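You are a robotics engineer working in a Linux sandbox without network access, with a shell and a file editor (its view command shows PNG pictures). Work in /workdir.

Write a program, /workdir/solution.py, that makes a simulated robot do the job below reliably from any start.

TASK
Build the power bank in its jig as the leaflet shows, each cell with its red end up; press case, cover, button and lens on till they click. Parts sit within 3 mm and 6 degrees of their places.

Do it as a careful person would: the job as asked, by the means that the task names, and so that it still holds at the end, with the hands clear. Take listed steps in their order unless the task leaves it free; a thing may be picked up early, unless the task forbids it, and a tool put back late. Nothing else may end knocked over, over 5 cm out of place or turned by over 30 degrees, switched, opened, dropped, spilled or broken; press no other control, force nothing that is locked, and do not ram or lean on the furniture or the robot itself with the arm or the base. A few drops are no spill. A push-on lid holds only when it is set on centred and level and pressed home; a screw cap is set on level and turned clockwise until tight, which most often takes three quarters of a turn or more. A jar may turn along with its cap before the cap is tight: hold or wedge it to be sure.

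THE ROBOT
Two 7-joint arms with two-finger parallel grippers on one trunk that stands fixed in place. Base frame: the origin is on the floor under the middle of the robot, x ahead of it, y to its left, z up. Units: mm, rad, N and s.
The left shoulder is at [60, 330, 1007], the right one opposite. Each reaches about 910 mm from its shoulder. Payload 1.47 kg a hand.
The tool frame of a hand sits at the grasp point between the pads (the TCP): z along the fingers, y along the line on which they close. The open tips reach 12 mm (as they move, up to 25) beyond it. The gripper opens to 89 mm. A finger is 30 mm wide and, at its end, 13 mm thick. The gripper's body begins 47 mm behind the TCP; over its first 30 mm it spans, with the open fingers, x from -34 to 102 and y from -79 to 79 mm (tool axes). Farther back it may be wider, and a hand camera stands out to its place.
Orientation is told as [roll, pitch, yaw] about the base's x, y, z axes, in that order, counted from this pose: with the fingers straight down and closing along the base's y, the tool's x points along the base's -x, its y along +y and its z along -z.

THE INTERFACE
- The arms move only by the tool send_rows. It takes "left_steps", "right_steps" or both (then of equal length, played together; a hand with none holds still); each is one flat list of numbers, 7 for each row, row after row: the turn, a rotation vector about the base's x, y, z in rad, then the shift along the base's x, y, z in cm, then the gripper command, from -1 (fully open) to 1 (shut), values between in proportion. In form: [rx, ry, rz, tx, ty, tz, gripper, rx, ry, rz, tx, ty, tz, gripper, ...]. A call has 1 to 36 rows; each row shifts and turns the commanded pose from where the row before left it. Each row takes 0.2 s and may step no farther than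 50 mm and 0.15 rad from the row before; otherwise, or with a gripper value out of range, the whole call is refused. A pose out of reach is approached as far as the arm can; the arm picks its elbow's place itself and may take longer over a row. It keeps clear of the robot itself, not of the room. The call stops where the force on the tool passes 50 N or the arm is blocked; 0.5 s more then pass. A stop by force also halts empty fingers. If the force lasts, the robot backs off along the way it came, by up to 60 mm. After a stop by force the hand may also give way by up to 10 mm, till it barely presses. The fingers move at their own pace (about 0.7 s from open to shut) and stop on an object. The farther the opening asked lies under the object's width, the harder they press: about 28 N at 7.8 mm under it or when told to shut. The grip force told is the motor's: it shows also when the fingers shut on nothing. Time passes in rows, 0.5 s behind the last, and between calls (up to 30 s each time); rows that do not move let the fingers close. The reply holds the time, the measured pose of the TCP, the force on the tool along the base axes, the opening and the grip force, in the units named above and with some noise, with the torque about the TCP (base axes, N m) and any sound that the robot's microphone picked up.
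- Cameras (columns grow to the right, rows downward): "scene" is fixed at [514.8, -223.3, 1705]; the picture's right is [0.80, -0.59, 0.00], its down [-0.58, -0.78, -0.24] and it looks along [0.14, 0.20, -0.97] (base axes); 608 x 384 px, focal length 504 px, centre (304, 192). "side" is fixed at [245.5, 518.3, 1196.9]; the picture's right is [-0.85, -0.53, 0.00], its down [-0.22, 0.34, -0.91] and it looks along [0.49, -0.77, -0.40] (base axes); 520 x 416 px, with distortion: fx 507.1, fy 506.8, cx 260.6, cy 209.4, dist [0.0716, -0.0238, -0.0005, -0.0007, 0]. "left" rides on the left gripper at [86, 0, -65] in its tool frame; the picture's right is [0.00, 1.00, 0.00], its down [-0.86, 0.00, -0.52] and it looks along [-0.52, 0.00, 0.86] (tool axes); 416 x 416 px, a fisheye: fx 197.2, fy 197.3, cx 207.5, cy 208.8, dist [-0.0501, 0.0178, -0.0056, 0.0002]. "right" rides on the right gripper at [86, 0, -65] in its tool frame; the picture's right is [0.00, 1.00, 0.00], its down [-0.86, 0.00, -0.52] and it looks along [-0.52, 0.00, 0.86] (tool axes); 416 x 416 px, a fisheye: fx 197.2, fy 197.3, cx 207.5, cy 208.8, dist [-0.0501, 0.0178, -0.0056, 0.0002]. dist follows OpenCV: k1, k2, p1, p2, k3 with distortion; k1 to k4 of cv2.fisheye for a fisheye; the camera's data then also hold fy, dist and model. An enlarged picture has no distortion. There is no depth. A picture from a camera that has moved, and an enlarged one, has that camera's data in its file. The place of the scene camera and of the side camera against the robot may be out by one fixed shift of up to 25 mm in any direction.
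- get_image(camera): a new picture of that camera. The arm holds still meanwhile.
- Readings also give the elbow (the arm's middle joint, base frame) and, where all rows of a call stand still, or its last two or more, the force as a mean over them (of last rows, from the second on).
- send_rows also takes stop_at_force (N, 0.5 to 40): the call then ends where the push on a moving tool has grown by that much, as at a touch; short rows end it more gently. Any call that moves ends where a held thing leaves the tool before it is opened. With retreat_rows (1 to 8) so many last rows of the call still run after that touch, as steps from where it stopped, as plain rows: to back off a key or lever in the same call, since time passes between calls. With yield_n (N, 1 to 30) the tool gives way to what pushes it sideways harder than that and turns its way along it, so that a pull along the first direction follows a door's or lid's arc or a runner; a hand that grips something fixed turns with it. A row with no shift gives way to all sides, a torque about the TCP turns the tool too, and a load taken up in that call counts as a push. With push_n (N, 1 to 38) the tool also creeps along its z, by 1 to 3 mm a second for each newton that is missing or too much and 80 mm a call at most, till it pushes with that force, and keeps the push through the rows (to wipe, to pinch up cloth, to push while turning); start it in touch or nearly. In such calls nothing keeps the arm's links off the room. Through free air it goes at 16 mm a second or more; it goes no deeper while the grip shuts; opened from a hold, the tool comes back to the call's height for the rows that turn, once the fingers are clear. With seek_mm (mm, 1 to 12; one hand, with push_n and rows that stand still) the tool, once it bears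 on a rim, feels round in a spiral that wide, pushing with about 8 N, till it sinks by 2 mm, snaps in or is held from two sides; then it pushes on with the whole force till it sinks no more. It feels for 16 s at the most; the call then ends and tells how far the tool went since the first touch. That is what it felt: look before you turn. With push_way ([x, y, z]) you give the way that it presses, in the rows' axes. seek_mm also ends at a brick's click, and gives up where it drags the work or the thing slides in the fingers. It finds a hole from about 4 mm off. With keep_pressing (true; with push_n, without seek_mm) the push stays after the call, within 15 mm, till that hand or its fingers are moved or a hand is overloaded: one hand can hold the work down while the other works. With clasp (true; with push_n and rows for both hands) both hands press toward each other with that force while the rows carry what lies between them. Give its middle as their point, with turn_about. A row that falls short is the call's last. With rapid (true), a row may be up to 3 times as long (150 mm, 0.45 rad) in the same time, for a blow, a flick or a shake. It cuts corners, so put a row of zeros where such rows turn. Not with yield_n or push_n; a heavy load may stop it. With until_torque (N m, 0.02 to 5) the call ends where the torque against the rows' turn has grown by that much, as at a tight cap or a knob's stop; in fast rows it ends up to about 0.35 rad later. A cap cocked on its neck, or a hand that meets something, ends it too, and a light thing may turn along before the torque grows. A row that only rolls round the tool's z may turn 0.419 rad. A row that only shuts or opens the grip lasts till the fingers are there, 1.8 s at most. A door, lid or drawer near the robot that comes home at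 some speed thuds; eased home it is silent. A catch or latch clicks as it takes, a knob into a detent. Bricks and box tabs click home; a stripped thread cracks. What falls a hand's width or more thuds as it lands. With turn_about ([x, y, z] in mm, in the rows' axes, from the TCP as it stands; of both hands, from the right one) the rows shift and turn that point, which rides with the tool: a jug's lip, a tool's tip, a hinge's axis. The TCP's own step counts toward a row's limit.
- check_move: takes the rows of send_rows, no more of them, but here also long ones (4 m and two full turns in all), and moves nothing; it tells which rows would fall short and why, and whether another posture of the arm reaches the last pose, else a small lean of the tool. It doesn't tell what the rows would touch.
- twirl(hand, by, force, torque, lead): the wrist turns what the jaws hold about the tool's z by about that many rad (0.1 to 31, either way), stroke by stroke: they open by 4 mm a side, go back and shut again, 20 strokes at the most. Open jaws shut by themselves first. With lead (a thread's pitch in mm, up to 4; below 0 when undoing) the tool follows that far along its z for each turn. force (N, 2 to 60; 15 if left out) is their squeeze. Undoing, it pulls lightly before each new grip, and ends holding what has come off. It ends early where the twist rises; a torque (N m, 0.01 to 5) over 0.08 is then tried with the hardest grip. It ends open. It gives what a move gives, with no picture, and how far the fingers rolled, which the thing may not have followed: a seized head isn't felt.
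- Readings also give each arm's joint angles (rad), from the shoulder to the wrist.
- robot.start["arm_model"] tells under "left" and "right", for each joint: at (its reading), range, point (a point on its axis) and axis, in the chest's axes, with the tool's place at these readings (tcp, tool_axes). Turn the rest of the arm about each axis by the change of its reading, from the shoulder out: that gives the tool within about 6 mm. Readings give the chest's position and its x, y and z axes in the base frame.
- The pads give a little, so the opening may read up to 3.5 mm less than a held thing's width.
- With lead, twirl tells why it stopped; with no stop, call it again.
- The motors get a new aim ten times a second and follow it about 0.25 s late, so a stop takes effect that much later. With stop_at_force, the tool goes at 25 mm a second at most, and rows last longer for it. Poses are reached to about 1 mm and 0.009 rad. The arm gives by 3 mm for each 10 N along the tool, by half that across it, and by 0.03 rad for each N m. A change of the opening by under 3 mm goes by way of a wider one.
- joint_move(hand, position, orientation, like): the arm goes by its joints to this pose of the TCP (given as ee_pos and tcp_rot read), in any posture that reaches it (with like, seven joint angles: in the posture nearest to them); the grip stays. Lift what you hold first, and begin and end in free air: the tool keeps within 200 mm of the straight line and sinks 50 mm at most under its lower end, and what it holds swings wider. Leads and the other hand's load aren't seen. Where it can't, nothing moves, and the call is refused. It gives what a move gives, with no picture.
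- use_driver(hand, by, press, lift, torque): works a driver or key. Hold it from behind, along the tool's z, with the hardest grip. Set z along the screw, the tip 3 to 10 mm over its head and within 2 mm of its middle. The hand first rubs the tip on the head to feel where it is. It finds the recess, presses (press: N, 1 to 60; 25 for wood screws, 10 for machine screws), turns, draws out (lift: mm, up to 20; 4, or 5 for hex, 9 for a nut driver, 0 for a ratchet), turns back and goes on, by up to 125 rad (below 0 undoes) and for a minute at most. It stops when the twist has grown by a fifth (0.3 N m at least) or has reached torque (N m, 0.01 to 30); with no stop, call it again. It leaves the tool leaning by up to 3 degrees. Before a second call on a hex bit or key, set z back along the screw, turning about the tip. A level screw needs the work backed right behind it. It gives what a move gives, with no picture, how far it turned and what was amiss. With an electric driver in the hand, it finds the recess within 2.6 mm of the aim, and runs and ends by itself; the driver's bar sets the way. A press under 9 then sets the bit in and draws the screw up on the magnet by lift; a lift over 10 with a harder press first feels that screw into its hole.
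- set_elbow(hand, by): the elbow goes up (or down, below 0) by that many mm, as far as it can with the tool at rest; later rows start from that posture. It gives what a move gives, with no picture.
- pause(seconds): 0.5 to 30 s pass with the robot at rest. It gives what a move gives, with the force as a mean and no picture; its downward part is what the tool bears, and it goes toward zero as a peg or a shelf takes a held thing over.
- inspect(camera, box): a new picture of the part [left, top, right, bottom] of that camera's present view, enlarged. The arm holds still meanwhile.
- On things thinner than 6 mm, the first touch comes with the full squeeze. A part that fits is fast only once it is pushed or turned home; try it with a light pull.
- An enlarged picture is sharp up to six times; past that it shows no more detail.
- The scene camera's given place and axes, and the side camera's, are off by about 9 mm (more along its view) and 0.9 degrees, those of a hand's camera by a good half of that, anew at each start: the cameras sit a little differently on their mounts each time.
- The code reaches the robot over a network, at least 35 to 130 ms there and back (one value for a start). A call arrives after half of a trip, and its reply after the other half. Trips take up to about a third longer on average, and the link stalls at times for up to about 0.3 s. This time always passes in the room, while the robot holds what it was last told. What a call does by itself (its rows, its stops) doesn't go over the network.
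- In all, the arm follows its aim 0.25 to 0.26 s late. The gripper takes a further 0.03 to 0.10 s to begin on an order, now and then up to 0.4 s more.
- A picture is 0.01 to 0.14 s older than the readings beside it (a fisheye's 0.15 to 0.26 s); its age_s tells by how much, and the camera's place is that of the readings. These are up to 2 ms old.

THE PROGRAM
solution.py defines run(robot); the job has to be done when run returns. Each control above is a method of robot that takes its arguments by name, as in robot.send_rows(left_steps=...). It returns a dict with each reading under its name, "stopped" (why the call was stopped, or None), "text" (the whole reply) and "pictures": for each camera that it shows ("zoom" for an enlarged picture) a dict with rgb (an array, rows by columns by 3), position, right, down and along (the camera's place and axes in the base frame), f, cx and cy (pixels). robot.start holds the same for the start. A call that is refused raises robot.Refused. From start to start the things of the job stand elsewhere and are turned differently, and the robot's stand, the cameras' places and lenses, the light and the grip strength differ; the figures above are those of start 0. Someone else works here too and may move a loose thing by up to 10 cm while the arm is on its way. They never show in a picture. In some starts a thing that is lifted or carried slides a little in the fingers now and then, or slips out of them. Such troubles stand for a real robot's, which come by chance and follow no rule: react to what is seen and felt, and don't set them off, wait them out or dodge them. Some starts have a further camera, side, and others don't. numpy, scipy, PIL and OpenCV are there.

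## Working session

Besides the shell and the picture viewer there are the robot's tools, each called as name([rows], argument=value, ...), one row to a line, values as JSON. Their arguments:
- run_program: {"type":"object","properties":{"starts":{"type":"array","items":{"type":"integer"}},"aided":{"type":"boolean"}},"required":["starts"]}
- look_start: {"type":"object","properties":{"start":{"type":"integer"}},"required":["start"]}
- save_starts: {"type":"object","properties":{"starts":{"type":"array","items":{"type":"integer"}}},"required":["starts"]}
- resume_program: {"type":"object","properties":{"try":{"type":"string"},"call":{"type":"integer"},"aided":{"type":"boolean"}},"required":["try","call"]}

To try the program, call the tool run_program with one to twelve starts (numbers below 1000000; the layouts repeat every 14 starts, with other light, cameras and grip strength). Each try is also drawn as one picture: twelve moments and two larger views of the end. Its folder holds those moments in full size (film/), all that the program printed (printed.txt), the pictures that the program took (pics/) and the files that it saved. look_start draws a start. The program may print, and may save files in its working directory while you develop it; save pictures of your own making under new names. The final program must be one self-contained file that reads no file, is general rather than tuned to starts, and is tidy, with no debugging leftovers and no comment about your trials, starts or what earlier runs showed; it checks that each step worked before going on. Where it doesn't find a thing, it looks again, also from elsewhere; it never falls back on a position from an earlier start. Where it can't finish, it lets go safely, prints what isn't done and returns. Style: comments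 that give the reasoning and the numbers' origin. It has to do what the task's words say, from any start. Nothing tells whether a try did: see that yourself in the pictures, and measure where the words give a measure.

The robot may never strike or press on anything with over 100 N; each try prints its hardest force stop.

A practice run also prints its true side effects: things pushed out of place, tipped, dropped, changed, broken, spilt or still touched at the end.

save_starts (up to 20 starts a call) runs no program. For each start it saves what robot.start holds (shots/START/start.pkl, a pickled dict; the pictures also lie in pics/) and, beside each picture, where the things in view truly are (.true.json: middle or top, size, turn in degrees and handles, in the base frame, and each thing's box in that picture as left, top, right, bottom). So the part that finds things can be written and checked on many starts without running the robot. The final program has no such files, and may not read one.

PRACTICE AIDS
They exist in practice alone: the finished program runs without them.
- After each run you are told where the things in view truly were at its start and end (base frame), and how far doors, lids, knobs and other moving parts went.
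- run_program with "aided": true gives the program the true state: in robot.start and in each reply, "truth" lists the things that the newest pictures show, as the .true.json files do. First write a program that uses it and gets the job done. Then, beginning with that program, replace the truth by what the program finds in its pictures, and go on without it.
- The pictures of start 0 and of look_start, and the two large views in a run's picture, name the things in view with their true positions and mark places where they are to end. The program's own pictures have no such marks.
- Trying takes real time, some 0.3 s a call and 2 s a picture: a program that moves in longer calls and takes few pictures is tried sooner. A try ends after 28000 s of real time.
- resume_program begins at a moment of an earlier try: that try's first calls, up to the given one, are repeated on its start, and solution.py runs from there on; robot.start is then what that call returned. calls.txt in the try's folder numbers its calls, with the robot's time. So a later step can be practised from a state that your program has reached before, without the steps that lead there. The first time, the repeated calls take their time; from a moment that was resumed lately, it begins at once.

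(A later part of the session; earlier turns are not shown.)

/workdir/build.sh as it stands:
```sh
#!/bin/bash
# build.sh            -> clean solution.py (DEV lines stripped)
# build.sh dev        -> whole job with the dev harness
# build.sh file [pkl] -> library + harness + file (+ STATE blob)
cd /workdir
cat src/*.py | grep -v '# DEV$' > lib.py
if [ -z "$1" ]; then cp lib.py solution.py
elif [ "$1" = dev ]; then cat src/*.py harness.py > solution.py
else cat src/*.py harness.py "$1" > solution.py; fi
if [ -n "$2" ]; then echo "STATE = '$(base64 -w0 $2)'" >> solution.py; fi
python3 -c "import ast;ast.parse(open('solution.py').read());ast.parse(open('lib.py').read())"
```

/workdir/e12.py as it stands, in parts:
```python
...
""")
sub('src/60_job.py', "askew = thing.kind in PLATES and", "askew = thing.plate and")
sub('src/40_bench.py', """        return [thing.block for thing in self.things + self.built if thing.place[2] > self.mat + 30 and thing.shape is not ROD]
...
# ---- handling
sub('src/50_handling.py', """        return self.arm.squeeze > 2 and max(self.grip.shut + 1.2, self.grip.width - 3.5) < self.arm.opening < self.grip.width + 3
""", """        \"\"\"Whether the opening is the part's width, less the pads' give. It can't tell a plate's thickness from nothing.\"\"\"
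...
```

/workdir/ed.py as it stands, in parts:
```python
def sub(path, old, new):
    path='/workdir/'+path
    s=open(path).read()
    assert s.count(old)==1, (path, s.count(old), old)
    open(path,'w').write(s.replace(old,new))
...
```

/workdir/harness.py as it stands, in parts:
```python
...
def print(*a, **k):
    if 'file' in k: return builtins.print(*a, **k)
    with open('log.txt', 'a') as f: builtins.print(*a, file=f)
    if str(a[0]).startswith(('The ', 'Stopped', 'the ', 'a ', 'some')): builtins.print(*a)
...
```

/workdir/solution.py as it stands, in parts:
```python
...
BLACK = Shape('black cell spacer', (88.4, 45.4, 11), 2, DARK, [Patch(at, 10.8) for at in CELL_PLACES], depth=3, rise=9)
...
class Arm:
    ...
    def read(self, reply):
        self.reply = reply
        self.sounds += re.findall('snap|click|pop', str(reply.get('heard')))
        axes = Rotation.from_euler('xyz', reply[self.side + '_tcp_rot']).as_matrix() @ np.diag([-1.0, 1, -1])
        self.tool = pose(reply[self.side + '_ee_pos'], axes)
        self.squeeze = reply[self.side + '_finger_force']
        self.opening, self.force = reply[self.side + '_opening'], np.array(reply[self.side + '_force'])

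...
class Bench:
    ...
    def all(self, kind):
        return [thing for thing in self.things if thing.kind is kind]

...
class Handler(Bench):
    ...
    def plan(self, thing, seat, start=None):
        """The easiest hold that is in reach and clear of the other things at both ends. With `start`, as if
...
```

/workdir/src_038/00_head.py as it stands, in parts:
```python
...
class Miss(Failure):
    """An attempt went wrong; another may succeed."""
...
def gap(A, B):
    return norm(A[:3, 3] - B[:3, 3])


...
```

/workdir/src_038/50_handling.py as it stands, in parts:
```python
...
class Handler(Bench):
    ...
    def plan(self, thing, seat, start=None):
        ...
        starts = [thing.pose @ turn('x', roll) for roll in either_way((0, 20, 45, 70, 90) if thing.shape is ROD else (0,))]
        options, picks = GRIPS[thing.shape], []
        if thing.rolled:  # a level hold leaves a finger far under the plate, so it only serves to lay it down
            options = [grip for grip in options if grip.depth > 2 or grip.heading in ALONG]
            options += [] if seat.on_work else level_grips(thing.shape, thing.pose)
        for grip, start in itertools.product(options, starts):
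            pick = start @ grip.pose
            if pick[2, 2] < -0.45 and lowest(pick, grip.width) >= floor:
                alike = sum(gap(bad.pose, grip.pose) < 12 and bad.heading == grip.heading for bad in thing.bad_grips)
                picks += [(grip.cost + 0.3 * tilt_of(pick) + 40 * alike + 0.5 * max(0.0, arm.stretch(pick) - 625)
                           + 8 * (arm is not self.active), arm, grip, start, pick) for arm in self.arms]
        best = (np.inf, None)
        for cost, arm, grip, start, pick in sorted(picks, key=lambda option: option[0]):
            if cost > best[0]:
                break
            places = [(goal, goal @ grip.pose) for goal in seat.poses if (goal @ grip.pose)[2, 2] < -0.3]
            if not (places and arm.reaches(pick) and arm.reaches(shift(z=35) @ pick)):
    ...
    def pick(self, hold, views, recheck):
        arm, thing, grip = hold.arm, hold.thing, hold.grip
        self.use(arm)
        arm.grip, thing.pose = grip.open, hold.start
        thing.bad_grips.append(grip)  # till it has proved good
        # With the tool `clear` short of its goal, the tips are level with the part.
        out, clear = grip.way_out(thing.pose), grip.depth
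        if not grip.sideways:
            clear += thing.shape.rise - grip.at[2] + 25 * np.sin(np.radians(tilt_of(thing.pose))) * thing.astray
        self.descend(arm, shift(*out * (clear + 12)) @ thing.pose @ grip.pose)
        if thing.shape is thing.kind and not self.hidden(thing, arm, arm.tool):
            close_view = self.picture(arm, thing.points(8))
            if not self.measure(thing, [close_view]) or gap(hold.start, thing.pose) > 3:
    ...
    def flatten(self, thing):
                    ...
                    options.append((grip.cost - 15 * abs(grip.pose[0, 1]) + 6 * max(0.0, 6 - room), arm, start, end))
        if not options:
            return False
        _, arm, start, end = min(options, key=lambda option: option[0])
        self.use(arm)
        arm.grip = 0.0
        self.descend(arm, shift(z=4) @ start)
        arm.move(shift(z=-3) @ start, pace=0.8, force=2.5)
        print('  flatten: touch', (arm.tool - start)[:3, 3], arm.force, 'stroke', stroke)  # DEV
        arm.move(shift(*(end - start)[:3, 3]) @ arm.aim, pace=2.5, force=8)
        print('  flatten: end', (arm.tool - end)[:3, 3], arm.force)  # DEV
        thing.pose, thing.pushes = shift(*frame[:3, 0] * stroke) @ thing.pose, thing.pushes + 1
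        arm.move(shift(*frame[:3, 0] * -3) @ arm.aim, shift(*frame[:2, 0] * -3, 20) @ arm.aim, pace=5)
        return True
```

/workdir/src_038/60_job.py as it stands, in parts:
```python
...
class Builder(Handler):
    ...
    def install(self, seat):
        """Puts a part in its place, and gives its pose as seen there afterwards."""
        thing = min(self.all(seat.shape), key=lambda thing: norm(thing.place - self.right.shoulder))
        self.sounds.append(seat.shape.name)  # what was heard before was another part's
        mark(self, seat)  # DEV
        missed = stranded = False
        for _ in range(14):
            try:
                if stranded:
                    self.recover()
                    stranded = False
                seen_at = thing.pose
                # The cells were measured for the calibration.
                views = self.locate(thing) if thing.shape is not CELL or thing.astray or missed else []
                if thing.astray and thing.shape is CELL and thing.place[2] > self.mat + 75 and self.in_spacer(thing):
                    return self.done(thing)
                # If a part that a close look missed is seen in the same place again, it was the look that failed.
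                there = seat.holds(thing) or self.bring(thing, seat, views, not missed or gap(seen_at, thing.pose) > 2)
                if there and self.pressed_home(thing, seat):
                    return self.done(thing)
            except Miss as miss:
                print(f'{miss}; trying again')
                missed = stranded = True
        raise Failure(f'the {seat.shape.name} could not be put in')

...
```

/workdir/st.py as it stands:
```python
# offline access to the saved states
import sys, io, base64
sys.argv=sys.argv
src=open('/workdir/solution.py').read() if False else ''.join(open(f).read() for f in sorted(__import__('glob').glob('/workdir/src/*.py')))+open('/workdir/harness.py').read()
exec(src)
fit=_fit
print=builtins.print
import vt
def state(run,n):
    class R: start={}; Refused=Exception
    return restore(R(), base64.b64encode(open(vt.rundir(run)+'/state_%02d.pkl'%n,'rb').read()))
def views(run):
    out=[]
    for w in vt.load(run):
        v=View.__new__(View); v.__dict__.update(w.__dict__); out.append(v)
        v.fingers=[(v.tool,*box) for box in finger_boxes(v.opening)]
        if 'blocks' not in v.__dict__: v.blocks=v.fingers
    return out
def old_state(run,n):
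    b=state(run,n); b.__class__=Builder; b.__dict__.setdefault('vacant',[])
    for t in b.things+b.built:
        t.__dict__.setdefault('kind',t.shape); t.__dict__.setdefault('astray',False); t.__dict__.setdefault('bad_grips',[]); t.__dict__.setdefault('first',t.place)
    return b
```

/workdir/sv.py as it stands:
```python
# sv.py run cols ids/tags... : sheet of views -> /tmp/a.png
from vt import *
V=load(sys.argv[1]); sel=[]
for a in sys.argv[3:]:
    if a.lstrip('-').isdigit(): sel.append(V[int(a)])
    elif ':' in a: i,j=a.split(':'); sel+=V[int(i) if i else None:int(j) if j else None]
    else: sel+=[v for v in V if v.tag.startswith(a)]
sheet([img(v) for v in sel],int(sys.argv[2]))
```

```bash
cd /workdir && for s in 58 59 60; do echo "=== $s"; grep -E 'flips|FLIP|slab|trying|Stopped|plan Rest|flatten' runs/038_start$s/log.txt | cut -c1-170 | head -20; done
```

```text
=== 58
flips {1: 0, 17: 0}
  flatten: touch [-0.17  1.16 -0.63] [-0.2  0.4  0. ] stroke 14.622124143520058
  flatten: end [-1.04  1.45 -0.83] [-3.6  0.4  0.7]
  FLIP plan 0 right w 46 pitch -20 tilt 20 70 566.62 -295.70 759.29|r-0.0 p-0.1 y94.9 -> 566.84 -306.42 781.52|r-0.0 p-90.0 y90.0
  slab 0.54 567.18 -292.69 783.03|r-38.7 p-85.9 y-50.4 tilt 87 views [29, 30, 31]
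  slab 0.54 567.06 -292.98 783.03|r-132.1 p86.2 y138.0 tilt 87 views [32, 33, 34]
  plan Rest right cost 0.0 w 22.0 depth 12 pitch 0 at [0. 0. 0.] tilt 4 567.06 -292.98 783.03|r-132.1 p86.2 y138.0 -> 566.84 -318.99 778.31|r0.0 p50.0 y-90.0
the black cell spacer is not where it was seen; trying again
  FLIP plan 0 right w 18 pitch 60 tilt 60 41 606.30 -209.41 745.89|r-0.0 p0.0 y-0.0 -> 570.30 -293.42 746.57|r180.0 p90.0 y-150.0
  slab 0.19 560.31 -282.53 748.02|r98.1 p6.6 y-45.9 tilt 82 views [112, 113, 114]
  slab 0.26 560.03 -282.78 747.52|r133.4 p-83.9 y-92.0 tilt 86 views [115, 116, 117]
  plan Rest right cost 0.0 w 8.0 depth 9.000000000000002 pitch 0 at [0. 0. 0.] tilt 6 560.03 -282.78 747.52|r133.4 p-83.9 y-92.0 -> 562.66 -297.83 762.04|r0.0 p-50.0 y30.
  plan Rest right cost 60.0 w 18 depth 4.6 pitch 60 at [0. 0. 0.] tilt 60 570.40 -296.47 744.87|r0.0 p0.0 y-0.0 -> 564.43 -291.26 807.00|r180.0 p65.0 y120.0
=== 59
flips {10: 0, 17: 0}
  FLIP plan 0 left w 46 pitch -20 tilt 20 70 640.18 68.24 748.64|r-0.0 p0.0 y82.8 -> 574.01 -302.10 781.81|r180.0 p90.0 y-60.0
FLIP miss the left arm stopped in row 14 (left hand): the held thing left the tool; the commanded pose is now the measured one
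  plan Rest right cost 45 w 46 depth 7 pitch -45 at [0. 0. 0.] tilt 45 680.64 -135.54 766.13|r-0.1 p-0.1 y89.1 -> 584.00 -319.40 792.67|r180.0 p65.0 y-60.0
FLIP no hold lens
=== 60
flips {10: 0, 17: 0}
  FLIP plan 0 left w 46 pitch -20 tilt 20 70 676.67 54.67 748.51|r-0.0 p-0.1 y99.4 -> 588.39 -294.54 781.65|r0.0 p-90.0 y0.0
FLIP miss a finger landed before it got round the black cell spacer
FLIP no hold lens
```

```bash
cd /workdir && awk '/^== 0/{f=1} /^== 1 /{f=0} f' runs/038_start57/log.txt | cut -c1-170; echo; awk '/^== 0/{f=1} /^== 1 /{f=0} f' runs/037_start57/log.txt | cut -c1-170; awk '$1>=73 && $1<=90' runs/038_start57/moves.txt | cut -c1-150; python3 sv.py 38.57 4 22:30
```

```text
== 0 blue contact plate  call 73 t 134 view 22
  flatten: touch [ 0.45 -0.33  3.85] [ 0.  -0.5  1.2] stroke 14.70430016087522
  flatten: end [0.97 0.75 6.05] [-2.7 -0.3  4.2]
  examine front 0.85 1.00 540.94 40.03 742.36|r-9.0 p0.2 y96.2 views [24, 25, 26]
  examine front 0.88 1.00 541.00 39.93 742.66|r-9.3 p0.2 y96.2 views [27, 28, 29]
  plan Rest left cost 50 w 44.11805171706343 depth 1.6 pitch -20 at [0. 0. 0.] tilt 20 541.00 39.93 742.87|r-9.3 p0.2 y96.2 -> 559.38 64.48 739.20|r0.0 p0.0 y90.0
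a finger landed before it got round the blue contact plate; trying again
  examine front 0.87 1.00 541.19 39.89 742.49|r-9.6 p0.0 y96.2 views [31, 32, 33]
  examine front 0.88 1.00 540.84 39.88 742.81|r-9.4 p0.2 y96.2 views [34, 35, 36]
  plan Rest left cost 50 w 44.10716828911932 depth 1.6 pitch 20 at [0. 0. 0.] tilt 20 540.84 39.88 742.92|r-9.4 p0.2 y96.2 -> 559.38 64.48 739.20|r0.0 p0.0 y90.0
a finger landed before it got round the blue contact plate; trying again
  examine front 0.86 1.00 540.93 40.09 742.25|r-9.2 p0.3 y96.1 views [38, 39, 40]
  examine front 0.88 0.95 540.84 39.96 742.63|r-10.0 p0.2 y96.1 views [41, 42, 43]
  plan Rest left cost 76 w 44.029011254399066 depth 1.6 pitch 20 at [-26.   0.   0.] tilt 20 540.84 39.96 743.15|r-10.0 p0.2 y96.1 -> 559.38 64.48 739.20|r0.0 p0.0 y90.0
  closed 43.9 6.8 [1.3 0.4 1.6] off [0.78 0.34 0.06]
  examine front 0.89 1.00 558.77 65.37 744.96|r-15.7 p-0.2 y89.4 views [45, 46, 47]
  examine front 0.90 1.00 558.74 65.39 744.95|r-15.8 p0.0 y89.4 views [48, 49, 50]
  flatten: touch [ 1.16 -0.22  0.55] [-0.4 -0.2  1.1] stroke 13.482321398667143
  flatten: end [-6.22  1.36  1.85] [0.5 0.7 1.5]
  examine front 0.84 1.00 563.15 66.15 745.33|r0.3 p0.0 y90.0 views [51, 52, 53]
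  examine front 0.90 0.94 563.01 66.22 745.95|r-0.2 p0.2 y89.9 views [54, 55, 56]
  plan Seat right cost 30 w 45 depth 4.0 pitch -20 at [0. 0. 0.] tilt 20 563.01 66.22 745.95|r-0.2 p0.2 y89.9 -> 591.78 -117.92 750.80|r0.0 p0.0 y89.9
  closed 44.5 7.1 [-0.4  0.4  0. ] off [ 0.37  0.54 -0.75]
  in hand q 0.92 [-0.29 -0.25 -0.41] [-0.22  0.06 -0.  ] 44.5 7.0
  set (0, 0) release 11.7 at [ 0.41 -0.07 11.31] [-0.2  0.2  0.5] True
  check True [ 0.04 -0.3  -0.55] [ 0.38 -0.36 -0.09] z over mat 12.6
   at 592.07 -117.94 750.63|r0.1 p0.0 y89.8 [ 0.29 -0.02 -0.17]

== 0 blue contact plate  call 73 t 150 view 22
  flatten: touch [ 1.06 -0.33  0.2 ] [-1.  -0.5  0.3] stroke 15.046160138021115
  flatten: end [-0.86  0.32 -0.5 ] [-4.2 -1.4  1. ]
  plan Seat right cost 30 w 45 depth 4.0 pitch 20 at [0. 0. 0.] tilt 20 582.21 67.44 745.90|r0.1 p-0.1 y96.0 -> 591.89 -118.20 750.55|r0.0 p0.0 y89.9
  closed 44.4 5.7 [1.1 1.1 0.3] off [-0.08 -0.85 -0.18]
  in hand q 1.00 [-0.26  0.06  0.76] [-1.22  0.03  0.04] 44.4 4.6
  set (0, 0) release 12.7 at [-0.15  0.2  12.28] [0.  0.9 0. ] True
  check True [ 0.3   0.01 -0.08] [-0.23  0.37 -0.13] z over mat 13.1
   at 591.88 -117.90 750.56|r-0.0 p0.2 y89.8 [-0.    0.3   0.02]
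  FLIP plan True right w 46 depth 10 pitch -20 at [0. 0. 0.] tilt 20 70 583.26 -297.77 759.25|r0.0 p-0.0 y88.7 -> 583.16 -308.62 781.30|r-0.0 p-90.0 y90.0
  closed 45.7 11.7 [ 1.  -1.1  0.7] off [-0.12 -0.07 -0.2 ]
74 136.7 right to [ 400.1 -420.1  967.6] err [ 0.  -0.3 -1.9] rot 0.20 w 88.8 F [-0.1  0.6 -0.1] str 345 q [-0.157, -0.398, -0.094, 2.433, -0.037, 1.1
75 138.0 left to [ 399.98  419.98 1037.6 ] err [-2.08 -0.38  2.4 ] rot 0.25 w 88.6 F [ 0.4 -0.2  0.9] str 391 q [0.803, -0.702, -0.785, 2.231, -0.478,
77 142.1 left to [544.95  40.78 863.95] err [0.95 0.92 0.15] rot 0.29 w 88.6 F [-0.7 -0.4  0.7] str 499 q [0.698, 0.428, -0.187, 1.787, 0.103, 0.935, 
80 148.5 left to [400.1 419.9 967.6] err [ 0.  -0.2 -0. ] rot 0.18 w 88.6 F [ 0.1  2.  -0.2] str 345 q [0.316, -0.461, -0.508, 2.424, -0.243, 1.14, 1.
81 152.9 right to [528.35  62.73 842.16] err [ 2.25 -1.43 -0.16] rot 0.16 w 0.1 F [ 0.4  0.3 -0.3] str 541 q [0.429, 0.634, 0.335, 1.557, -0.236, 0.99
82 156.9 right to [528.35  62.73 766.15] err [ 0.05 -0.93  1.55] rot 0.12 w 0.1 F [0.2 0.8 0.4] str 535 q [0.449, 0.747, 0.305, 1.6, -0.278, 0.84, -0.
83 158.4 right to [528.35  62.73 759.15] err [ 0.45 -0.33  6.85] rot 0.12 w 0.1 F [ 0.  -0.5  1.2] str 535 q [0.45, 0.75, 0.305, 1.597, -0.279, 0.838,
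84 160.7 right to [546.05  63.36 766.  ] err [0.95 1.14 2.2 ] rot 0.13 w 0.1 F [-2.7 -0.3  4.2] str 549 q [0.449, 0.796, 0.3, 1.51, -0.278, 0.878, -0.
85 162.5 right to [543.05  63.19 786.  ] err [-0.15  0.01 -1.1 ] rot 0.07 w 0.1 F [-0.5 -0.3  0. ] str 548 q [0.443, 0.754, 0.309, 1.529, -0.269, 0.90
86 166.7 right to [ 400.1 -420.1  967.6] err [ 1.4 -1.1 -1.5] rot 0.38 w 0.1 F [0.5 0.9 0.2] str 345 q [-0.154, -0.398, -0.098, 2.433, -0.04, 1.1, -1.
87 170.4 left to [565.8   38.7  863.95] err [ 1.6  -0.4   1.65] rot 0.13 w 88.6 F [-0.3  1.1 -0.4] str 518 q [0.668, 0.492, -0.173, 1.684, 0.098, 0.97
90 173.6 left to [571.44  47.9  895.54] err [1.46 0.8  0.56] rot 0.12 w 88.6 F [0.  0.  0.7] str 526 q [0.675, 0.457, -0.209, 1.648, 0.106, 1.051, 1.8
```

View /tmp/a.png

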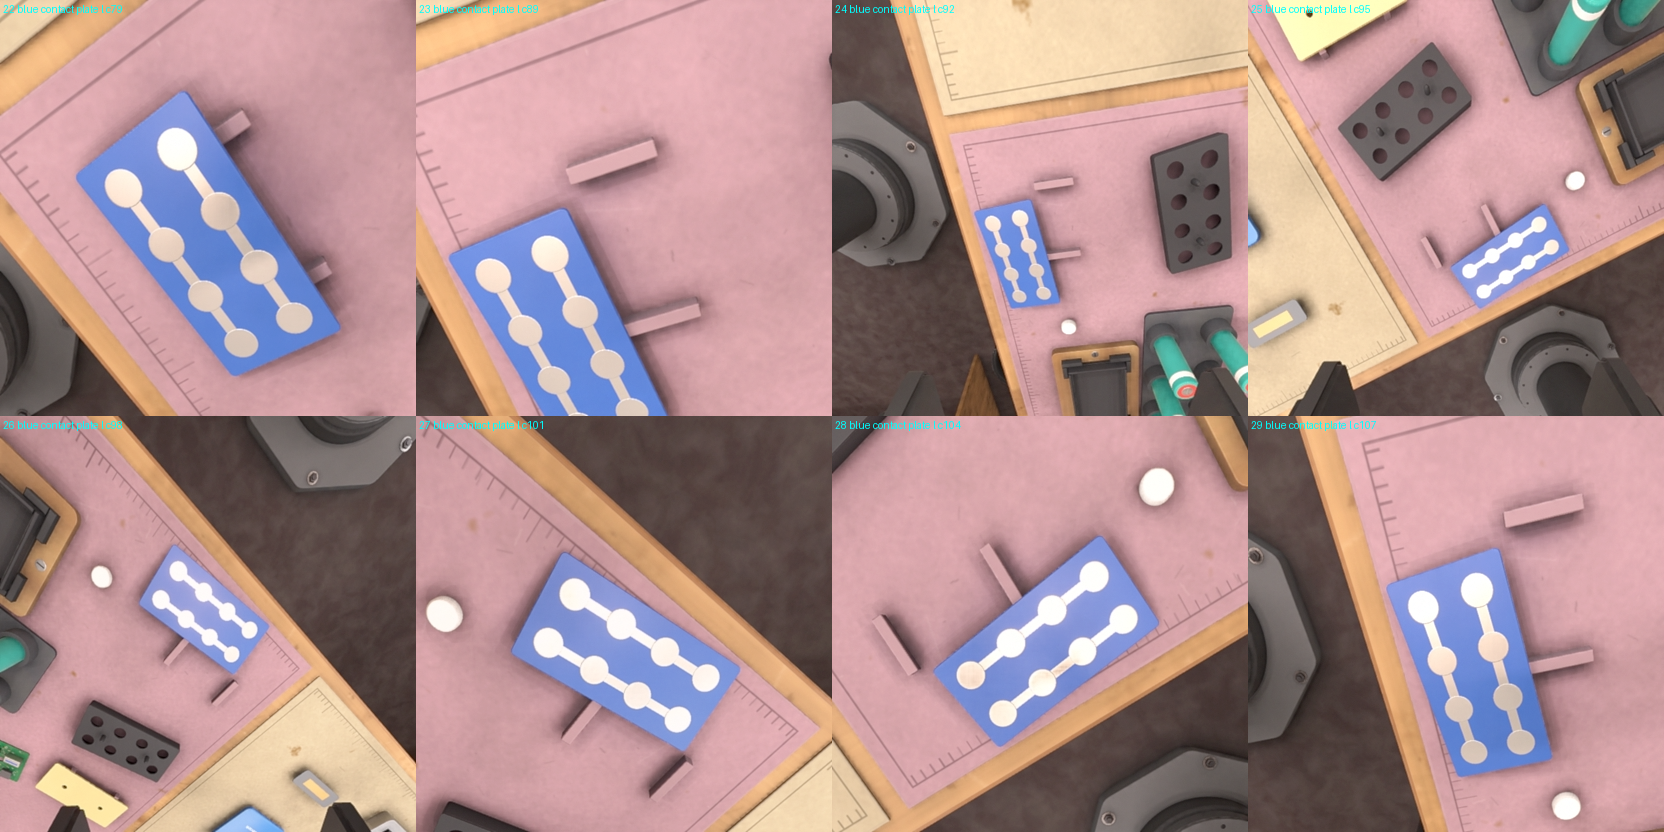

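```bash
cd /workdir && grep -n 'bad_grips' src/*.py | cut -c1-170; cat > e18.py <<'E'
from ed import *
import re
H='src/50_handling.py'
sub(H, '''alike = sum(gap(bad.pose, grip.pose) < 12 and bad.heading == grip.heading for bad in thing.bad_grips)''',
       '''alike = sum(gap(bad, pick) < 12 and abs(bad[:3, 1] @ pick[:3, 1]) > 0.9 for bad in thing.bad_grips)''')
sub(H, '''thing.bad_grips.append(grip)  # till''', '''thing.bad_grips.append(thing.pose @ grip.pose)  # till''')
sub(H, '''        print('  flatten: touch',''', '''        if (arm.tool - start)[2, 3] > 2.5:
            raise Miss('the finger landed on something before it got to the mat')
        print('  flatten: touch',''')
sub('src/60_job.py', 'for _ in range(14):', 'for _ in range(20):')
E
python3 e18.py; grep -h 'flatten: touch' runs/*/log.txt | awk '{gsub(/[\[\]]/," "); print $5}' | sort -n | tr '\n' ' '
```

```text
src/40_bench.py:10:        self.pose, self.first, self.astray, self.bad_grips, self.pushes = T, T[:3, 3], False, [], 0
src/50_handling.py:89:                alike = sum(gap(bad.pose, grip.pose) < 12 and bad.heading == grip.heading for bad in thing.bad_grips)
src/50_handling.py:131:        thing.bad_grips.append(grip)  # till it has proved good
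src/50_handling.py:142:                    thing.bad_grips.pop()
src/50_handling.py:162:        self.holding, thing.bad_grips = hold, []
src/60_job.py:53:        if not hold or hold.tight or len(thing.bad_grips) > 2:  # any hold will do to take it to a free place first
-1.07 -0.85 -0.78 -0.76 -0.64 -0.63 -0.57 -0.56 -0.54 -0.44 -0.43 -0.4 -0.35 -0.33 -0.28 -0.27 -0.09 0.01 0.2 0.39 0.55 0.77 1.63 3.85 
```

```bash
cd /workdir && python3 flake.py | grep -v 'unused local'; ./build.sh && awk 'length>130' solution.py | wc -l; grep -c DEV solution.py; wc -l solution.py; python3 - <<'E'
exec(open('/workdir/t46.py').read().split("for n,kind in")[0])
b=state('35.46',10); th=b.all(BLACK)[0]
h=b.plan(th,b.seat); print(h.grip.pitch,h.grip.heading,h.grip.at)
for i in range(4):
    th.bad_grips.append(h.start@h.grip.pose); h=b.plan(th,b.seat); print(h.grip.pitch,h.grip.heading,h.grip.at)
E
rm -rf src_039; cp -r src src_039; cp solution.py clean_039.py
```

```text
unused globals {'edge_grips', 'run'}
unused methods ['spectrum', 'correlate', 'scores', 'misses', 'filled', 'free']
unused attrs set()
unknown attrs set()
long lines []
0
0
1844 solution.py
0 0 [0. 0. 0.]
0 0 [26.  0.  0.]
5 0 [-26.   0.   0.]
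0 0 [0. 0. 0.]
0 -90 [0. 0. 9.]
```

run_program(starts=[61,62,63,64,65,66])

```text
start 61: the program ran to its end; ended at 2940 s after 1290 calls; force stops 0; side effects: none; picture: runs/039_start61/film.png
truly, at the start (base frame, mm): blue contact plate middle [557.0, 57.0, 744.0], turned -85.0 degrees; grey cell spacer middle [566.0, -299.0, 748.0], turned -94.0 degrees; round cell middle [726.0, -49.0, 773.0], turned -86.0 degrees; round cell middle [729.0, -99.0, 773.0], turned -86.0 degrees; round cell middle [732.0, -149.0, 773.0], turned -86.0 degrees; round cell middle [735.0, -199.0, 773.0], turned -86.0 degrees; round cell middle [678.0, -52.0, 773.0], turned -86.0 degrees; round cell middle [681.0, -102.0, 773.0], turned -86.0 degrees; round cell middle [684.0, -152.0, 773.0], turned -86.0 degrees; round cell middle [687.0, -202.0, 773.0], turned -86.0 degrees; black cell spacer middle [645.0, 56.0, 747.0], turned -99.0 degrees; red contact plate middle [649.0, -301.0, 745.0], turned -102.0 degrees; insulating plate middle [733.0, 66.0, 745.0], turned -77.0 degrees; power board middle [844.0, -25.0, 747.0], turned -81.0 degrees; orange case middle [765.0, -301.0, 774.0], turned -93.0 degrees; top cover middle [804.0, -148.0, 740.0], turned -74.0 degrees
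truly, at the end (base frame, mm): blue contact plate middle [592.0, -118.0, 750.0], turned -90.0 degrees; grey cell spacer middle [592.0, -118.0, 762.0], turned -90.0 degrees; round cell middle [723.0, -49.0, 773.0], turned -88.0 degrees; round cell middle [727.0, -99.0, 773.0], turned -86.0 degrees; round cell middle [730.0, -149.0, 773.0], turned -86.0 degrees; round cell middle [734.0, -199.0, 773.0], turned -86.0 degrees; round cell middle [718.0, -75.0, 750.0], turned -102.0 degrees; round cell middle [602.0, -129.0, 783.0], turned -88.0 degrees; round cell middle [603.0, -107.0, 783.0], turned -88.0 degrees; round cell middle [603.0, -85.0, 783.0], turned -94.0 degrees; black cell spacer middle [645.0, 56.0, 747.0], turned -99.0 degrees; red contact plate middle [649.0, -301.0, 745.0], turned -102.0 degrees; insulating plate middle [733.0, 66.0, 745.0], turned -77.0 degrees; power board middle [844.0, -25.0, 747.0], turned -81.0 degrees; orange case middle [765.0, -301.0, 774.0], turned -93.0 degrees; top cover middle [804.0, -148.0, 740.0], turned -74.0 degrees
right camera: 64 sightings agree to 0.07 mm
left camera: 62 sightings agree to 0.07 mm
the left arm stopped in row 9 (left hand): the held thing left the tool; the commanded pose is now the measured one; trying again
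the right arm stopped in row 9 (right hand): the held thing left the tool; the commanded pose is now the measured one; trying again
something was in the way of the hand; trying again
something was in the way of the hand; trying again
something was in the way of the hand; trying again
something was in the way of the hand; trying again
something was in the way of the hand; trying again
something was in the way of the hand; trying again
a finger landed before it got round the cell; trying again
something was in the way of the hand; trying again
something was in the way of the hand; trying again
something was in the way of the hand; trying again
something was in the way of the hand; trying again
something was in the way of the hand; trying again
something was in the way of the hand; trying again
something was in the way of the hand; trying again
something was in the way of the hand; trying again
something was in the way of the hand; trying again
a finger landed before it got round the cell; trying again
a finger landed before it got round the cell; trying again
a finger landed before it got round the cell; trying again
Stopped: the cell could not be put in. Not done: cell, black cell spacer, red contact plate, insulating plate, power board, orange case, top cover, button, lens.

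start 62: the program ran to its end; ended at 1049 s after 574 calls; force stops 0; side effects: none; picture: runs/039_start62/film.png
truly, at the start (base frame, mm): blue contact plate middle [594.0, 61.0, 744.0], turned -86.0 degrees; grey cell spacer middle [569.0, -294.0, 748.0], turned -69.0 degrees; round cell middle [709.0, -55.0, 773.0], turned -83.0 degrees; round cell middle [715.0, -104.0, 773.0], turned -83.0 degrees; round cell middle [721.0, -154.0, 773.0], turned -83.0 degrees; round cell middle [726.0, -204.0, 773.0], turned -83.0 degrees; round cell middle [661.0, -60.0, 773.0], turned -83.0 degrees; round cell middle [667.0, -110.0, 773.0], turned -83.0 degrees; round cell middle [673.0, -160.0, 773.0], turned -83.0 degrees; round cell middle [679.0, -209.0, 773.0], turned -83.0 degrees; black cell spacer middle [669.0, 50.0, 747.0], turned -95.0 degrees; red contact plate middle [666.0, -301.0, 745.0], turned -87.0 degrees; insulating plate middle [760.0, 70.0, 744.0], turned -92.0 degrees; power board middle [853.0, 1.0, 746.0], turned -90.0 degrees; orange case middle [776.0, -300.0, 774.0], turned -89.0 degrees; top cover middle [837.0, -173.0, 740.0], turned -78.0 degrees
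truly, at the end (base frame, mm): blue contact plate middle [593.0, -118.0, 750.0], turned -90.0 degrees; grey cell spacer middle [592.0, -119.0, 761.0], turned -90.0 degrees; round cell middle [582.0, -151.0, 783.0], turned -83.0 degrees; round cell middle [582.0, -130.0, 783.0], turned -78.0 degrees; round cell middle [581.0, -108.0, 783.0], turned -87.0 degrees; round cell middle [581.0, -87.0, 783.0], turned -82.0 degrees; round cell middle [603.0, -152.0, 783.0], turned -78.0 degrees; round cell middle [603.0, -130.0, 783.0], turned -87.0 degrees; round cell middle [603.0, -108.0, 783.0], turned -87.0 degrees; round cell middle [603.0, -87.0, 783.0], turned -86.0 degrees; black cell spacer middle [592.0, -119.0, 815.0], turned -90.0 degrees; red contact plate middle [592.0, -119.0, 817.0], turned -89.0 degrees; insulating plate middle [592.0, -119.0, 819.0], turned -89.0 degrees; power board middle [592.0, -119.0, 825.0], turned -90.0 degrees; orange case middle [592.0, -119.0, 794.0], turned -90.0 degrees; top cover middle [592.0, -119.0, 831.0], turned -90.0 degrees
right camera: 64 sightings agree to 0.06 mm
left camera: 62 sightings agree to 0.05 mm
the left arm stopped in row 10 (left hand): the held thing left the tool; the commanded pose is now the measured one; trying again
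The power bank is built.

start 63: the program ran to its end; ended at 872 s after 525 calls; force stops 0; side effects: none; picture: runs/039_start63/film.png
truly, at the start (base frame, mm): blue contact plate middle [559.0, 66.0, 744.0], turned -94.0 degrees; grey cell spacer middle [574.0, -299.0, 748.0], turned -104.0 degrees; round cell middle [713.0, -26.0, 773.0], turned -77.0 degrees; round cell middle [724.0, -75.0, 773.0], turned -77.0 degrees; round cell middle [735.0, -124.0, 773.0], turned -77.0 degrees; round cell middle [746.0, -173.0, 773.0], turned -77.0 degrees; round cell middle [666.0, -37.0, 773.0], turned -77.0 degrees; round cell middle [677.0, -86.0, 773.0], turned -77.0 degrees; round cell middle [688.0, -134.0, 773.0], turned -77.0 degrees; round cell middle [700.0, -183.0, 773.0], turned -77.0 degrees; black cell spacer middle [660.0, 67.0, 747.0], turned -90.0 degrees; red contact plate middle [657.0, -276.0, 745.0], turned -80.0 degrees; insulating plate middle [746.0, 71.0, 745.0], turned -87.0 degrees; power board middle [817.0, -54.0, 749.0], turned -103.0 degrees; orange case middle [762.0, -296.0, 774.0], turned -83.0 degrees; top cover middle [842.0, -218.0, 740.0], turned -84.0 degrees
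truly, at the end (base frame, mm): blue contact plate middle [593.0, -118.0, 750.0], turned -90.0 degrees; grey cell spacer middle [592.0, -118.0, 761.0], turned -90.0 degrees; round cell middle [581.0, -150.0, 783.0], turned -75.0 degrees; round cell middle [582.0, -128.0, 783.0], turned -79.0 degrees; round cell middle [582.0, -107.0, 783.0], turned -79.0 degrees; round cell middle [582.0, -86.0, 783.0], turned -78.0 degrees; round cell middle [603.0, -150.0, 783.0], turned -79.0 degrees; round cell middle [603.0, -129.0, 783.0], turned -78.0 degrees; round cell middle [603.0, -107.0, 783.0], turned -79.0 degrees; round cell middle [603.0, -86.0, 783.0], turned -78.0 degrees; black cell spacer middle [592.0, -117.0, 815.0], turned -90.0 degrees; red contact plate middle [593.0, -118.0, 817.0], turned -90.0 degrees; insulating plate middle [593.0, -118.0, 819.0], turned -90.0 degrees; power board middle [592.0, -118.0, 825.0], turned -90.0 degrees; orange case middle [592.0, -118.0, 794.0], turned -90.0 degrees; top cover middle [593.0, -118.0, 831.0], turned -90.0 degrees
right camera: 64 sightings agree to 0.06 mm
left camera: 64 sightings agree to 0.07 mm
The power bank is built.

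start 64: the program ran to its end; ended at 767 s after 481 calls; force stops 0; side effects: none; picture: runs/039_start64/film.png
truly, at the start (base frame, mm): blue contact plate middle [565.0, 61.0, 745.0], turned -92.0 degrees; grey cell spacer middle [586.0, -291.0, 748.0], turned -82.0 degrees; round cell middle [700.0, -59.0, 773.0], turned -81.0 degrees; round cell middle [708.0, -109.0, 773.0], turned -81.0 degrees; round cell middle [716.0, -158.0, 773.0], turned -81.0 degrees; round cell middle [723.0, -208.0, 773.0], turned -81.0 degrees; round cell middle [652.0, -67.0, 773.0], turned -81.0 degrees; round cell middle [660.0, -116.0, 773.0], turned -81.0 degrees; round cell middle [668.0, -166.0, 773.0], turned -81.0 degrees; round cell middle [676.0, -215.0, 773.0], turned -81.0 degrees; black cell spacer middle [650.0, 33.0, 747.0], turned -95.0 degrees; red contact plate middle [675.0, -301.0, 744.0], turned -90.0 degrees; insulating plate middle [774.0, 57.0, 742.0], turned -101.0 degrees; power board middle [786.0, -59.0, 742.0], turned -90.0 degrees; orange case middle [755.0, -303.0, 774.0], turned -90.0 degrees; top cover middle [800.0, -168.0, 740.0], turned -90.0 degrees
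truly, at the end (base frame, mm): blue contact plate middle [592.0, -119.0, 750.0], turned -90.0 degrees; grey cell spacer middle [592.0, -119.0, 761.0], turned -90.0 degrees; round cell middle [581.0, -151.0, 783.0], turned -78.0 degrees; round cell middle [582.0, -130.0, 783.0], turned -78.0 degrees; round cell middle [582.0, -108.0, 783.0], turned -87.0 degrees; round cell middle [582.0, -87.0, 783.0], turned -78.0 degrees; round cell middle [603.0, -151.0, 783.0], turned -78.0 degrees; round cell middle [603.0, -130.0, 783.0], turned -86.0 degrees; round cell middle [603.0, -108.0, 783.0], turned -78.0 degrees; round cell middle [603.0, -87.0, 783.0], turned -86.0 degrees; black cell spacer middle [592.0, -119.0, 815.0], turned -91.0 degrees; red contact plate middle [592.0, -119.0, 817.0], turned -90.0 degrees; insulating plate middle [592.0, -119.0, 819.0], turned -90.0 degrees; power board middle [593.0, -119.0, 825.0], turned -90.0 degrees; orange case middle [592.0, -118.0, 794.0], turned -91.0 degrees; top cover middle [592.0, -118.0, 831.0], turned -91.0 degrees
right camera: 63 sightings agree to 0.08 mm
left camera: 62 sightings agree to 0.06 mm
The power bank is built.

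start 65: the program ran to its end; ended at 1084 s after 575 calls; force stops 0; side effects: none; picture: runs/039_start65/film.png
truly, at the start (base frame, mm): blue contact plate middle [578.0, 59.0, 745.0], turned -108.0 degrees; grey cell spacer middle [592.0, -304.0, 748.0], turned -88.0 degrees; round cell middle [737.0, -44.0, 773.0], turned -94.0 degrees; round cell middle [733.0, -94.0, 773.0], turned -94.0 degrees; round cell middle [730.0, -143.0, 773.0], turned -94.0 degrees; round cell middle [726.0, -193.0, 773.0], turned -94.0 degrees; round cell middle [689.0, -40.0, 773.0], turned -94.0 degrees; round cell middle [686.0, -90.0, 773.0], turned -94.0 degrees; round cell middle [682.0, -140.0, 773.0], turned -94.0 degrees; round cell middle [678.0, -190.0, 773.0], turned -94.0 degrees; black cell spacer middle [668.0, 54.0, 747.0], turned -88.0 degrees; red contact plate middle [675.0, -301.0, 744.0], turned -91.0 degrees; insulating plate middle [744.0, 72.0, 745.0], turned -89.0 degrees; power board middle [808.0, -60.0, 749.0], turned -74.0 degrees; orange case middle [747.0, -296.0, 774.0], turned -82.0 degrees; top cover middle [841.0, -198.0, 740.0], turned -95.0 degrees
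truly, at the end (base frame, mm): blue contact plate middle [593.0, -118.0, 750.0], turned -90.0 degrees; grey cell spacer middle [593.0, -118.0, 761.0], turned -90.0 degrees; round cell middle [581.0, -150.0, 783.0], turned -93.0 degrees; round cell middle [582.0, -129.0, 783.0], turned -96.0 degrees; round cell middle [582.0, -107.0, 783.0], turned -93.0 degrees; round cell middle [603.0, -150.0, 783.0], turned -95.0 degrees; round cell middle [582.0, -86.0, 783.0], turned -93.0 degrees; round cell middle [603.0, -129.0, 783.0], turned -93.0 degrees; round cell middle [603.0, -107.0, 783.0], turned -96.0 degrees; round cell middle [603.0, -86.0, 783.0], turned -92.0 degrees; black cell spacer middle [592.0, -118.0, 815.0], turned -90.0 degrees; red contact plate middle [592.0, -118.0, 817.0], turned -90.0 degrees; insulating plate middle [593.0, -118.0, 819.0], turned -90.0 degrees; power board middle [592.0, -118.0, 825.0], turned -90.0 degrees; orange case middle [592.0, -118.0, 794.0], turned -90.0 degrees; top cover middle [592.0, -118.0, 831.0], turned -90.0 degrees
right camera: 64 sightings agree to 0.07 mm
left camera: 61 sightings agree to 0.06 mm
the left arm stopped in row 1 (left hand): the held thing left the tool; the commanded pose is now the measured one; trying again
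the right arm stopped in row 6 (right hand): the held thing left the tool; the commanded pose is now the measured one; trying again
the left arm stopped in row 4 (left hand): the held thing left the tool; the commanded pose is now the measured one; trying again
the fingers did not get the black cell spacer; trying again
The power bank is built.

start 66: the program ran to its end; ended at 800 s after 480 calls; force stops 0; side effects: none; picture: runs/039_start66/film.png
truly, at the start (base frame, mm): blue contact plate middle [564.0, 64.0, 745.0], turned -104.0 degrees; grey cell spacer middle [579.0, -292.0, 748.0], turned -81.0 degrees; round cell middle [713.0, -49.0, 773.0], turned -82.0 degrees; round cell middle [720.0, -99.0, 773.0], turned -82.0 degrees; round cell middle [727.0, -148.0, 773.0], turned -82.0 degrees; round cell middle [734.0, -198.0, 773.0], turned -82.0 degrees; round cell middle [666.0, -56.0, 773.0], turned -82.0 degrees; round cell middle [673.0, -106.0, 773.0], turned -82.0 degrees; round cell middle [680.0, -155.0, 773.0], turned -82.0 degrees; round cell middle [687.0, -205.0, 773.0], turned -82.0 degrees; black cell spacer middle [656.0, 61.0, 747.0], turned -81.0 degrees; red contact plate middle [658.0, -299.0, 745.0], turned -89.0 degrees; insulating plate middle [748.0, 63.0, 745.0], turned -95.0 degrees; power board middle [819.0, 40.0, 742.0], turned -80.0 degrees; orange case middle [761.0, -293.0, 774.0], turned -90.0 degrees; top cover middle [830.0, -136.0, 740.0], turned -99.0 degrees
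truly, at the end (base frame, mm): blue contact plate middle [592.0, -118.0, 750.0], turned -90.0 degrees; grey cell spacer middle [592.0, -118.0, 761.0], turned -90.0 degrees; round cell middle [582.0, -150.0, 783.0], turned -82.0 degrees; round cell middle [582.0, -129.0, 783.0], turned -87.0 degrees; round cell middle [582.0, -108.0, 783.0], turned -82.0 degrees; round cell middle [582.0, -86.0, 783.0], turned -79.0 degrees; round cell middle [603.0, -150.0, 783.0], turned -82.0 degrees; round cell middle [603.0, -129.0, 783.0], turned -78.0 degrees; round cell middle [603.0, -107.0, 783.0], turned -78.0 degrees; round cell middle [603.0, -86.0, 783.0], turned -78.0 degrees; black cell spacer middle [593.0, -118.0, 815.0], turned -90.0 degrees; red contact plate middle [592.0, -118.0, 817.0], turned -90.0 degrees; insulating plate middle [592.0, -119.0, 819.0], turned -90.0 degrees; power board middle [593.0, -119.0, 825.0], turned -89.0 degrees; orange case middle [592.0, -118.0, 794.0], turned -90.0 degrees; top cover middle [592.0, -118.0, 831.0], turned -90.0 degrees
right camera: 64 sightings agree to 0.09 mm
left camera: 61 sightings agree to 0.07 mm
The power bank is built.
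```

```bash
cd /workdir; ls runs/039_start61 runs/039_start61/pics | head -20; ls runs/039_start61/pics | wc -l; grep -n -i 'left the tool' runs/039_start61/calls.txt | cut -c1-200; sed -n 1,3p runs/039_start61/calls.txt | cut -c1-300
```

```text
runs/039_start61:
calls.txt
film
film.png
pics
printed.txt
solution.py

runs/039_start61/pics:
000_left.json
000_left.png
000_right.json
000_right.png
000_scene.json
000_scene.png
000_side.json
000_side.png
009_zoom.json
009_zoom.png
012_zoom.json
698
1 7.9 s send_rows
2 9.3 s send_rows
3 10.6 s send_rows
```

View /workdir/runs/039_start61/film.png

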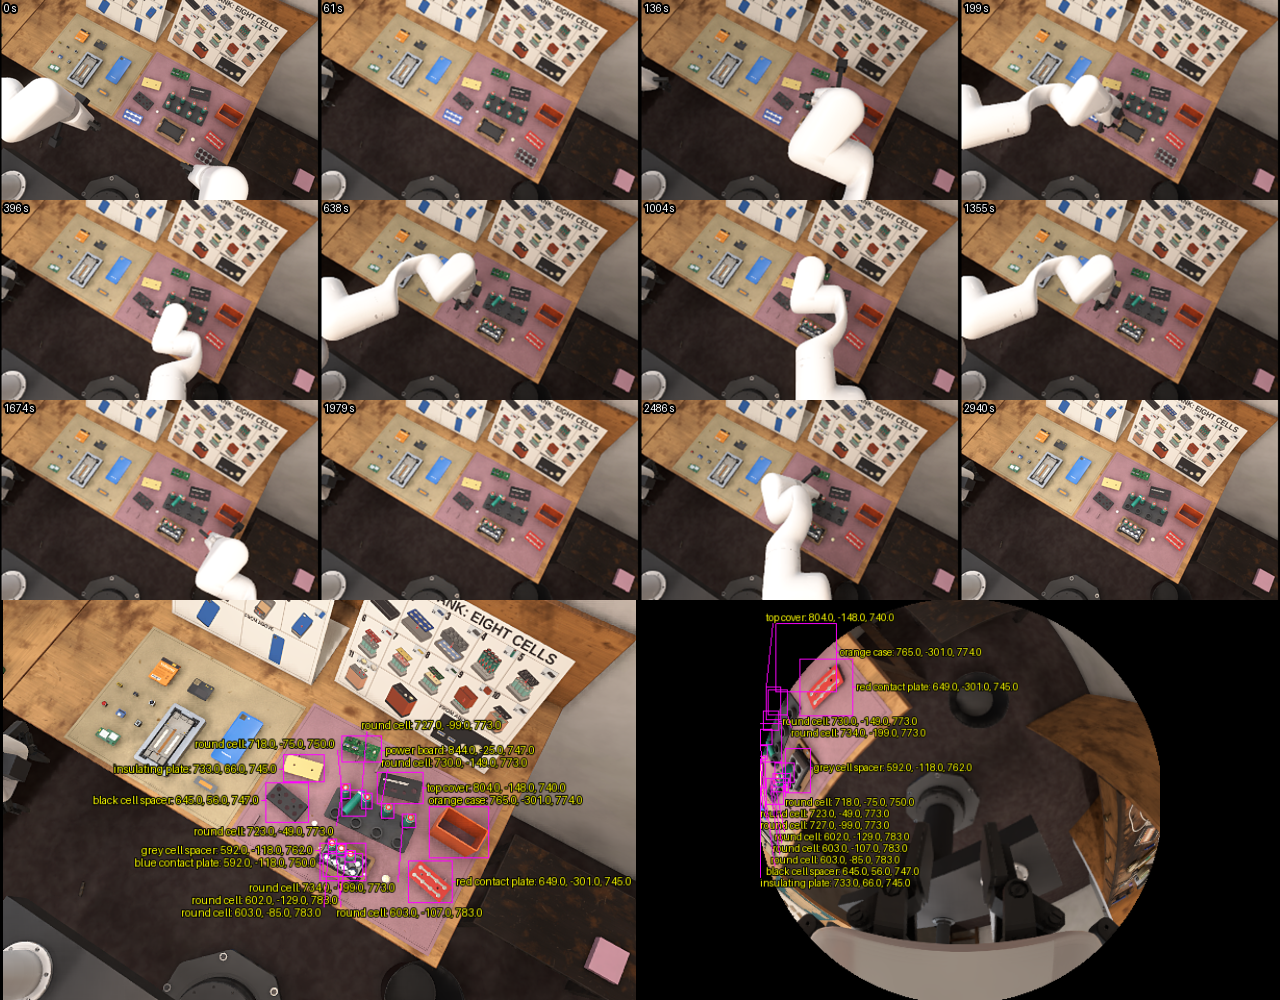

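```bash
cd /workdir && cat mont.py; ls runs/039_start61/pics/*zoom.png | sed 's/.*\///; s/_zoom.png//' | sort -n | tr '\n' ' ' | cut -c1-900; echo; F=$(ls runs/039_start61/pics/*zoom.png | awk -F/ '{print $NF}' | sort -n | tail -6 | sed 's#^#runs/039_start61/pics/#'); python3 mont.py /tmp/a.png 3 $F; sed -n '235,275p' runs/039_start61/calls.txt | tr '\n' ';'
```

```text
import sys
from PIL import Image
out=sys.argv[1]; cols=int(sys.argv[2]); fs=sys.argv[3:]
ims=[Image.open(f).convert('RGB') for f in fs]
w=max(i.width for i in ims); h=max(i.height for i in ims)
W=Image.new('RGB',(w*cols,h*((len(ims)+cols-1)//cols)))
for j,im in enumerate(ims): W.paste(im,((j%cols)*w,(j//cols)*h))
W.save(out)
009 012 016 020 023 027 031 034 038 044 047 051 054 058 062 065 069 075 081 086 099 104 116 120 123 128 131 135 139 142 145 150 158 165 169 174 182 191 194 204 211 214 223 231 234 242 249 252 263 266 269 272 276 279 282 285 288 295 298 301 304 307 310 313 317 321 325 328 333 339 342 345 348 352 355 362 365 368 371 374 377 380 383 388 392 395 399 406 409 412 415 418 421 428 431 434 437 440 443 446 449 453 458 461 465 471 474 477 481 484 487 494 497 500 503 506 509 512 515 519 523 526 531 537 540 543 548 551 554 561 564 567 570 573 576 579 582 586 590 593 598 604 607 610 613 616 619 626 629 632 635 638 641 644 647 651 655 658 663 669 672 675 678 681 684 696 699 702 705 708 711 718 721 724 727 730 733 736 739 743 747 750 754 760 764 767 770 773 776 782 785 788 791 794 797 801 804 808 812 815 819 825 828 831 834 837 840 847 850 853 856 859 862 865 868 872 876 879 883 889 892 895 901 904 907 

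235 509.5 s inspect;236 516.2 s send_rows;237 517.3 s pause;238 517.4 s inspect;239 522.4 s send_rows;240 523.5 s pause;241 523.6 s inspect;242 528.6 s send_rows;243 529.7 s pause;244 529.8 s inspect;245 535.0 s send_rows;246 536.1 s pause;247 536.2 s inspect;248 541.0 s send_rows;249 542.1 s pause;250 542.2 s inspect;251 547.0 s send_rows;252 548.1 s pause;253 548.2 s inspect;254 572.6 s send_rows;255 574.8 s send_rows;256 576.8 s send_rows;257 578.8 s send_rows;258 579.9 s pause;259 580.0 s inspect;260 582.1 s send_rows;261 583.2 s pause;262 583.3 s inspect;263 585.4 s send_rows;264 586.5 s pause;265 586.6 s inspect;266 588.7 s send_rows;267 589.8 s pause;268 589.9 s inspect;269 592.9 s send_rows;270 594.1 s pause;271 594.2 s inspect;272 597.3 s send_rows;273 598.4 s pause;274 598.5 s inspect;275 601.0 s send_rows;
```

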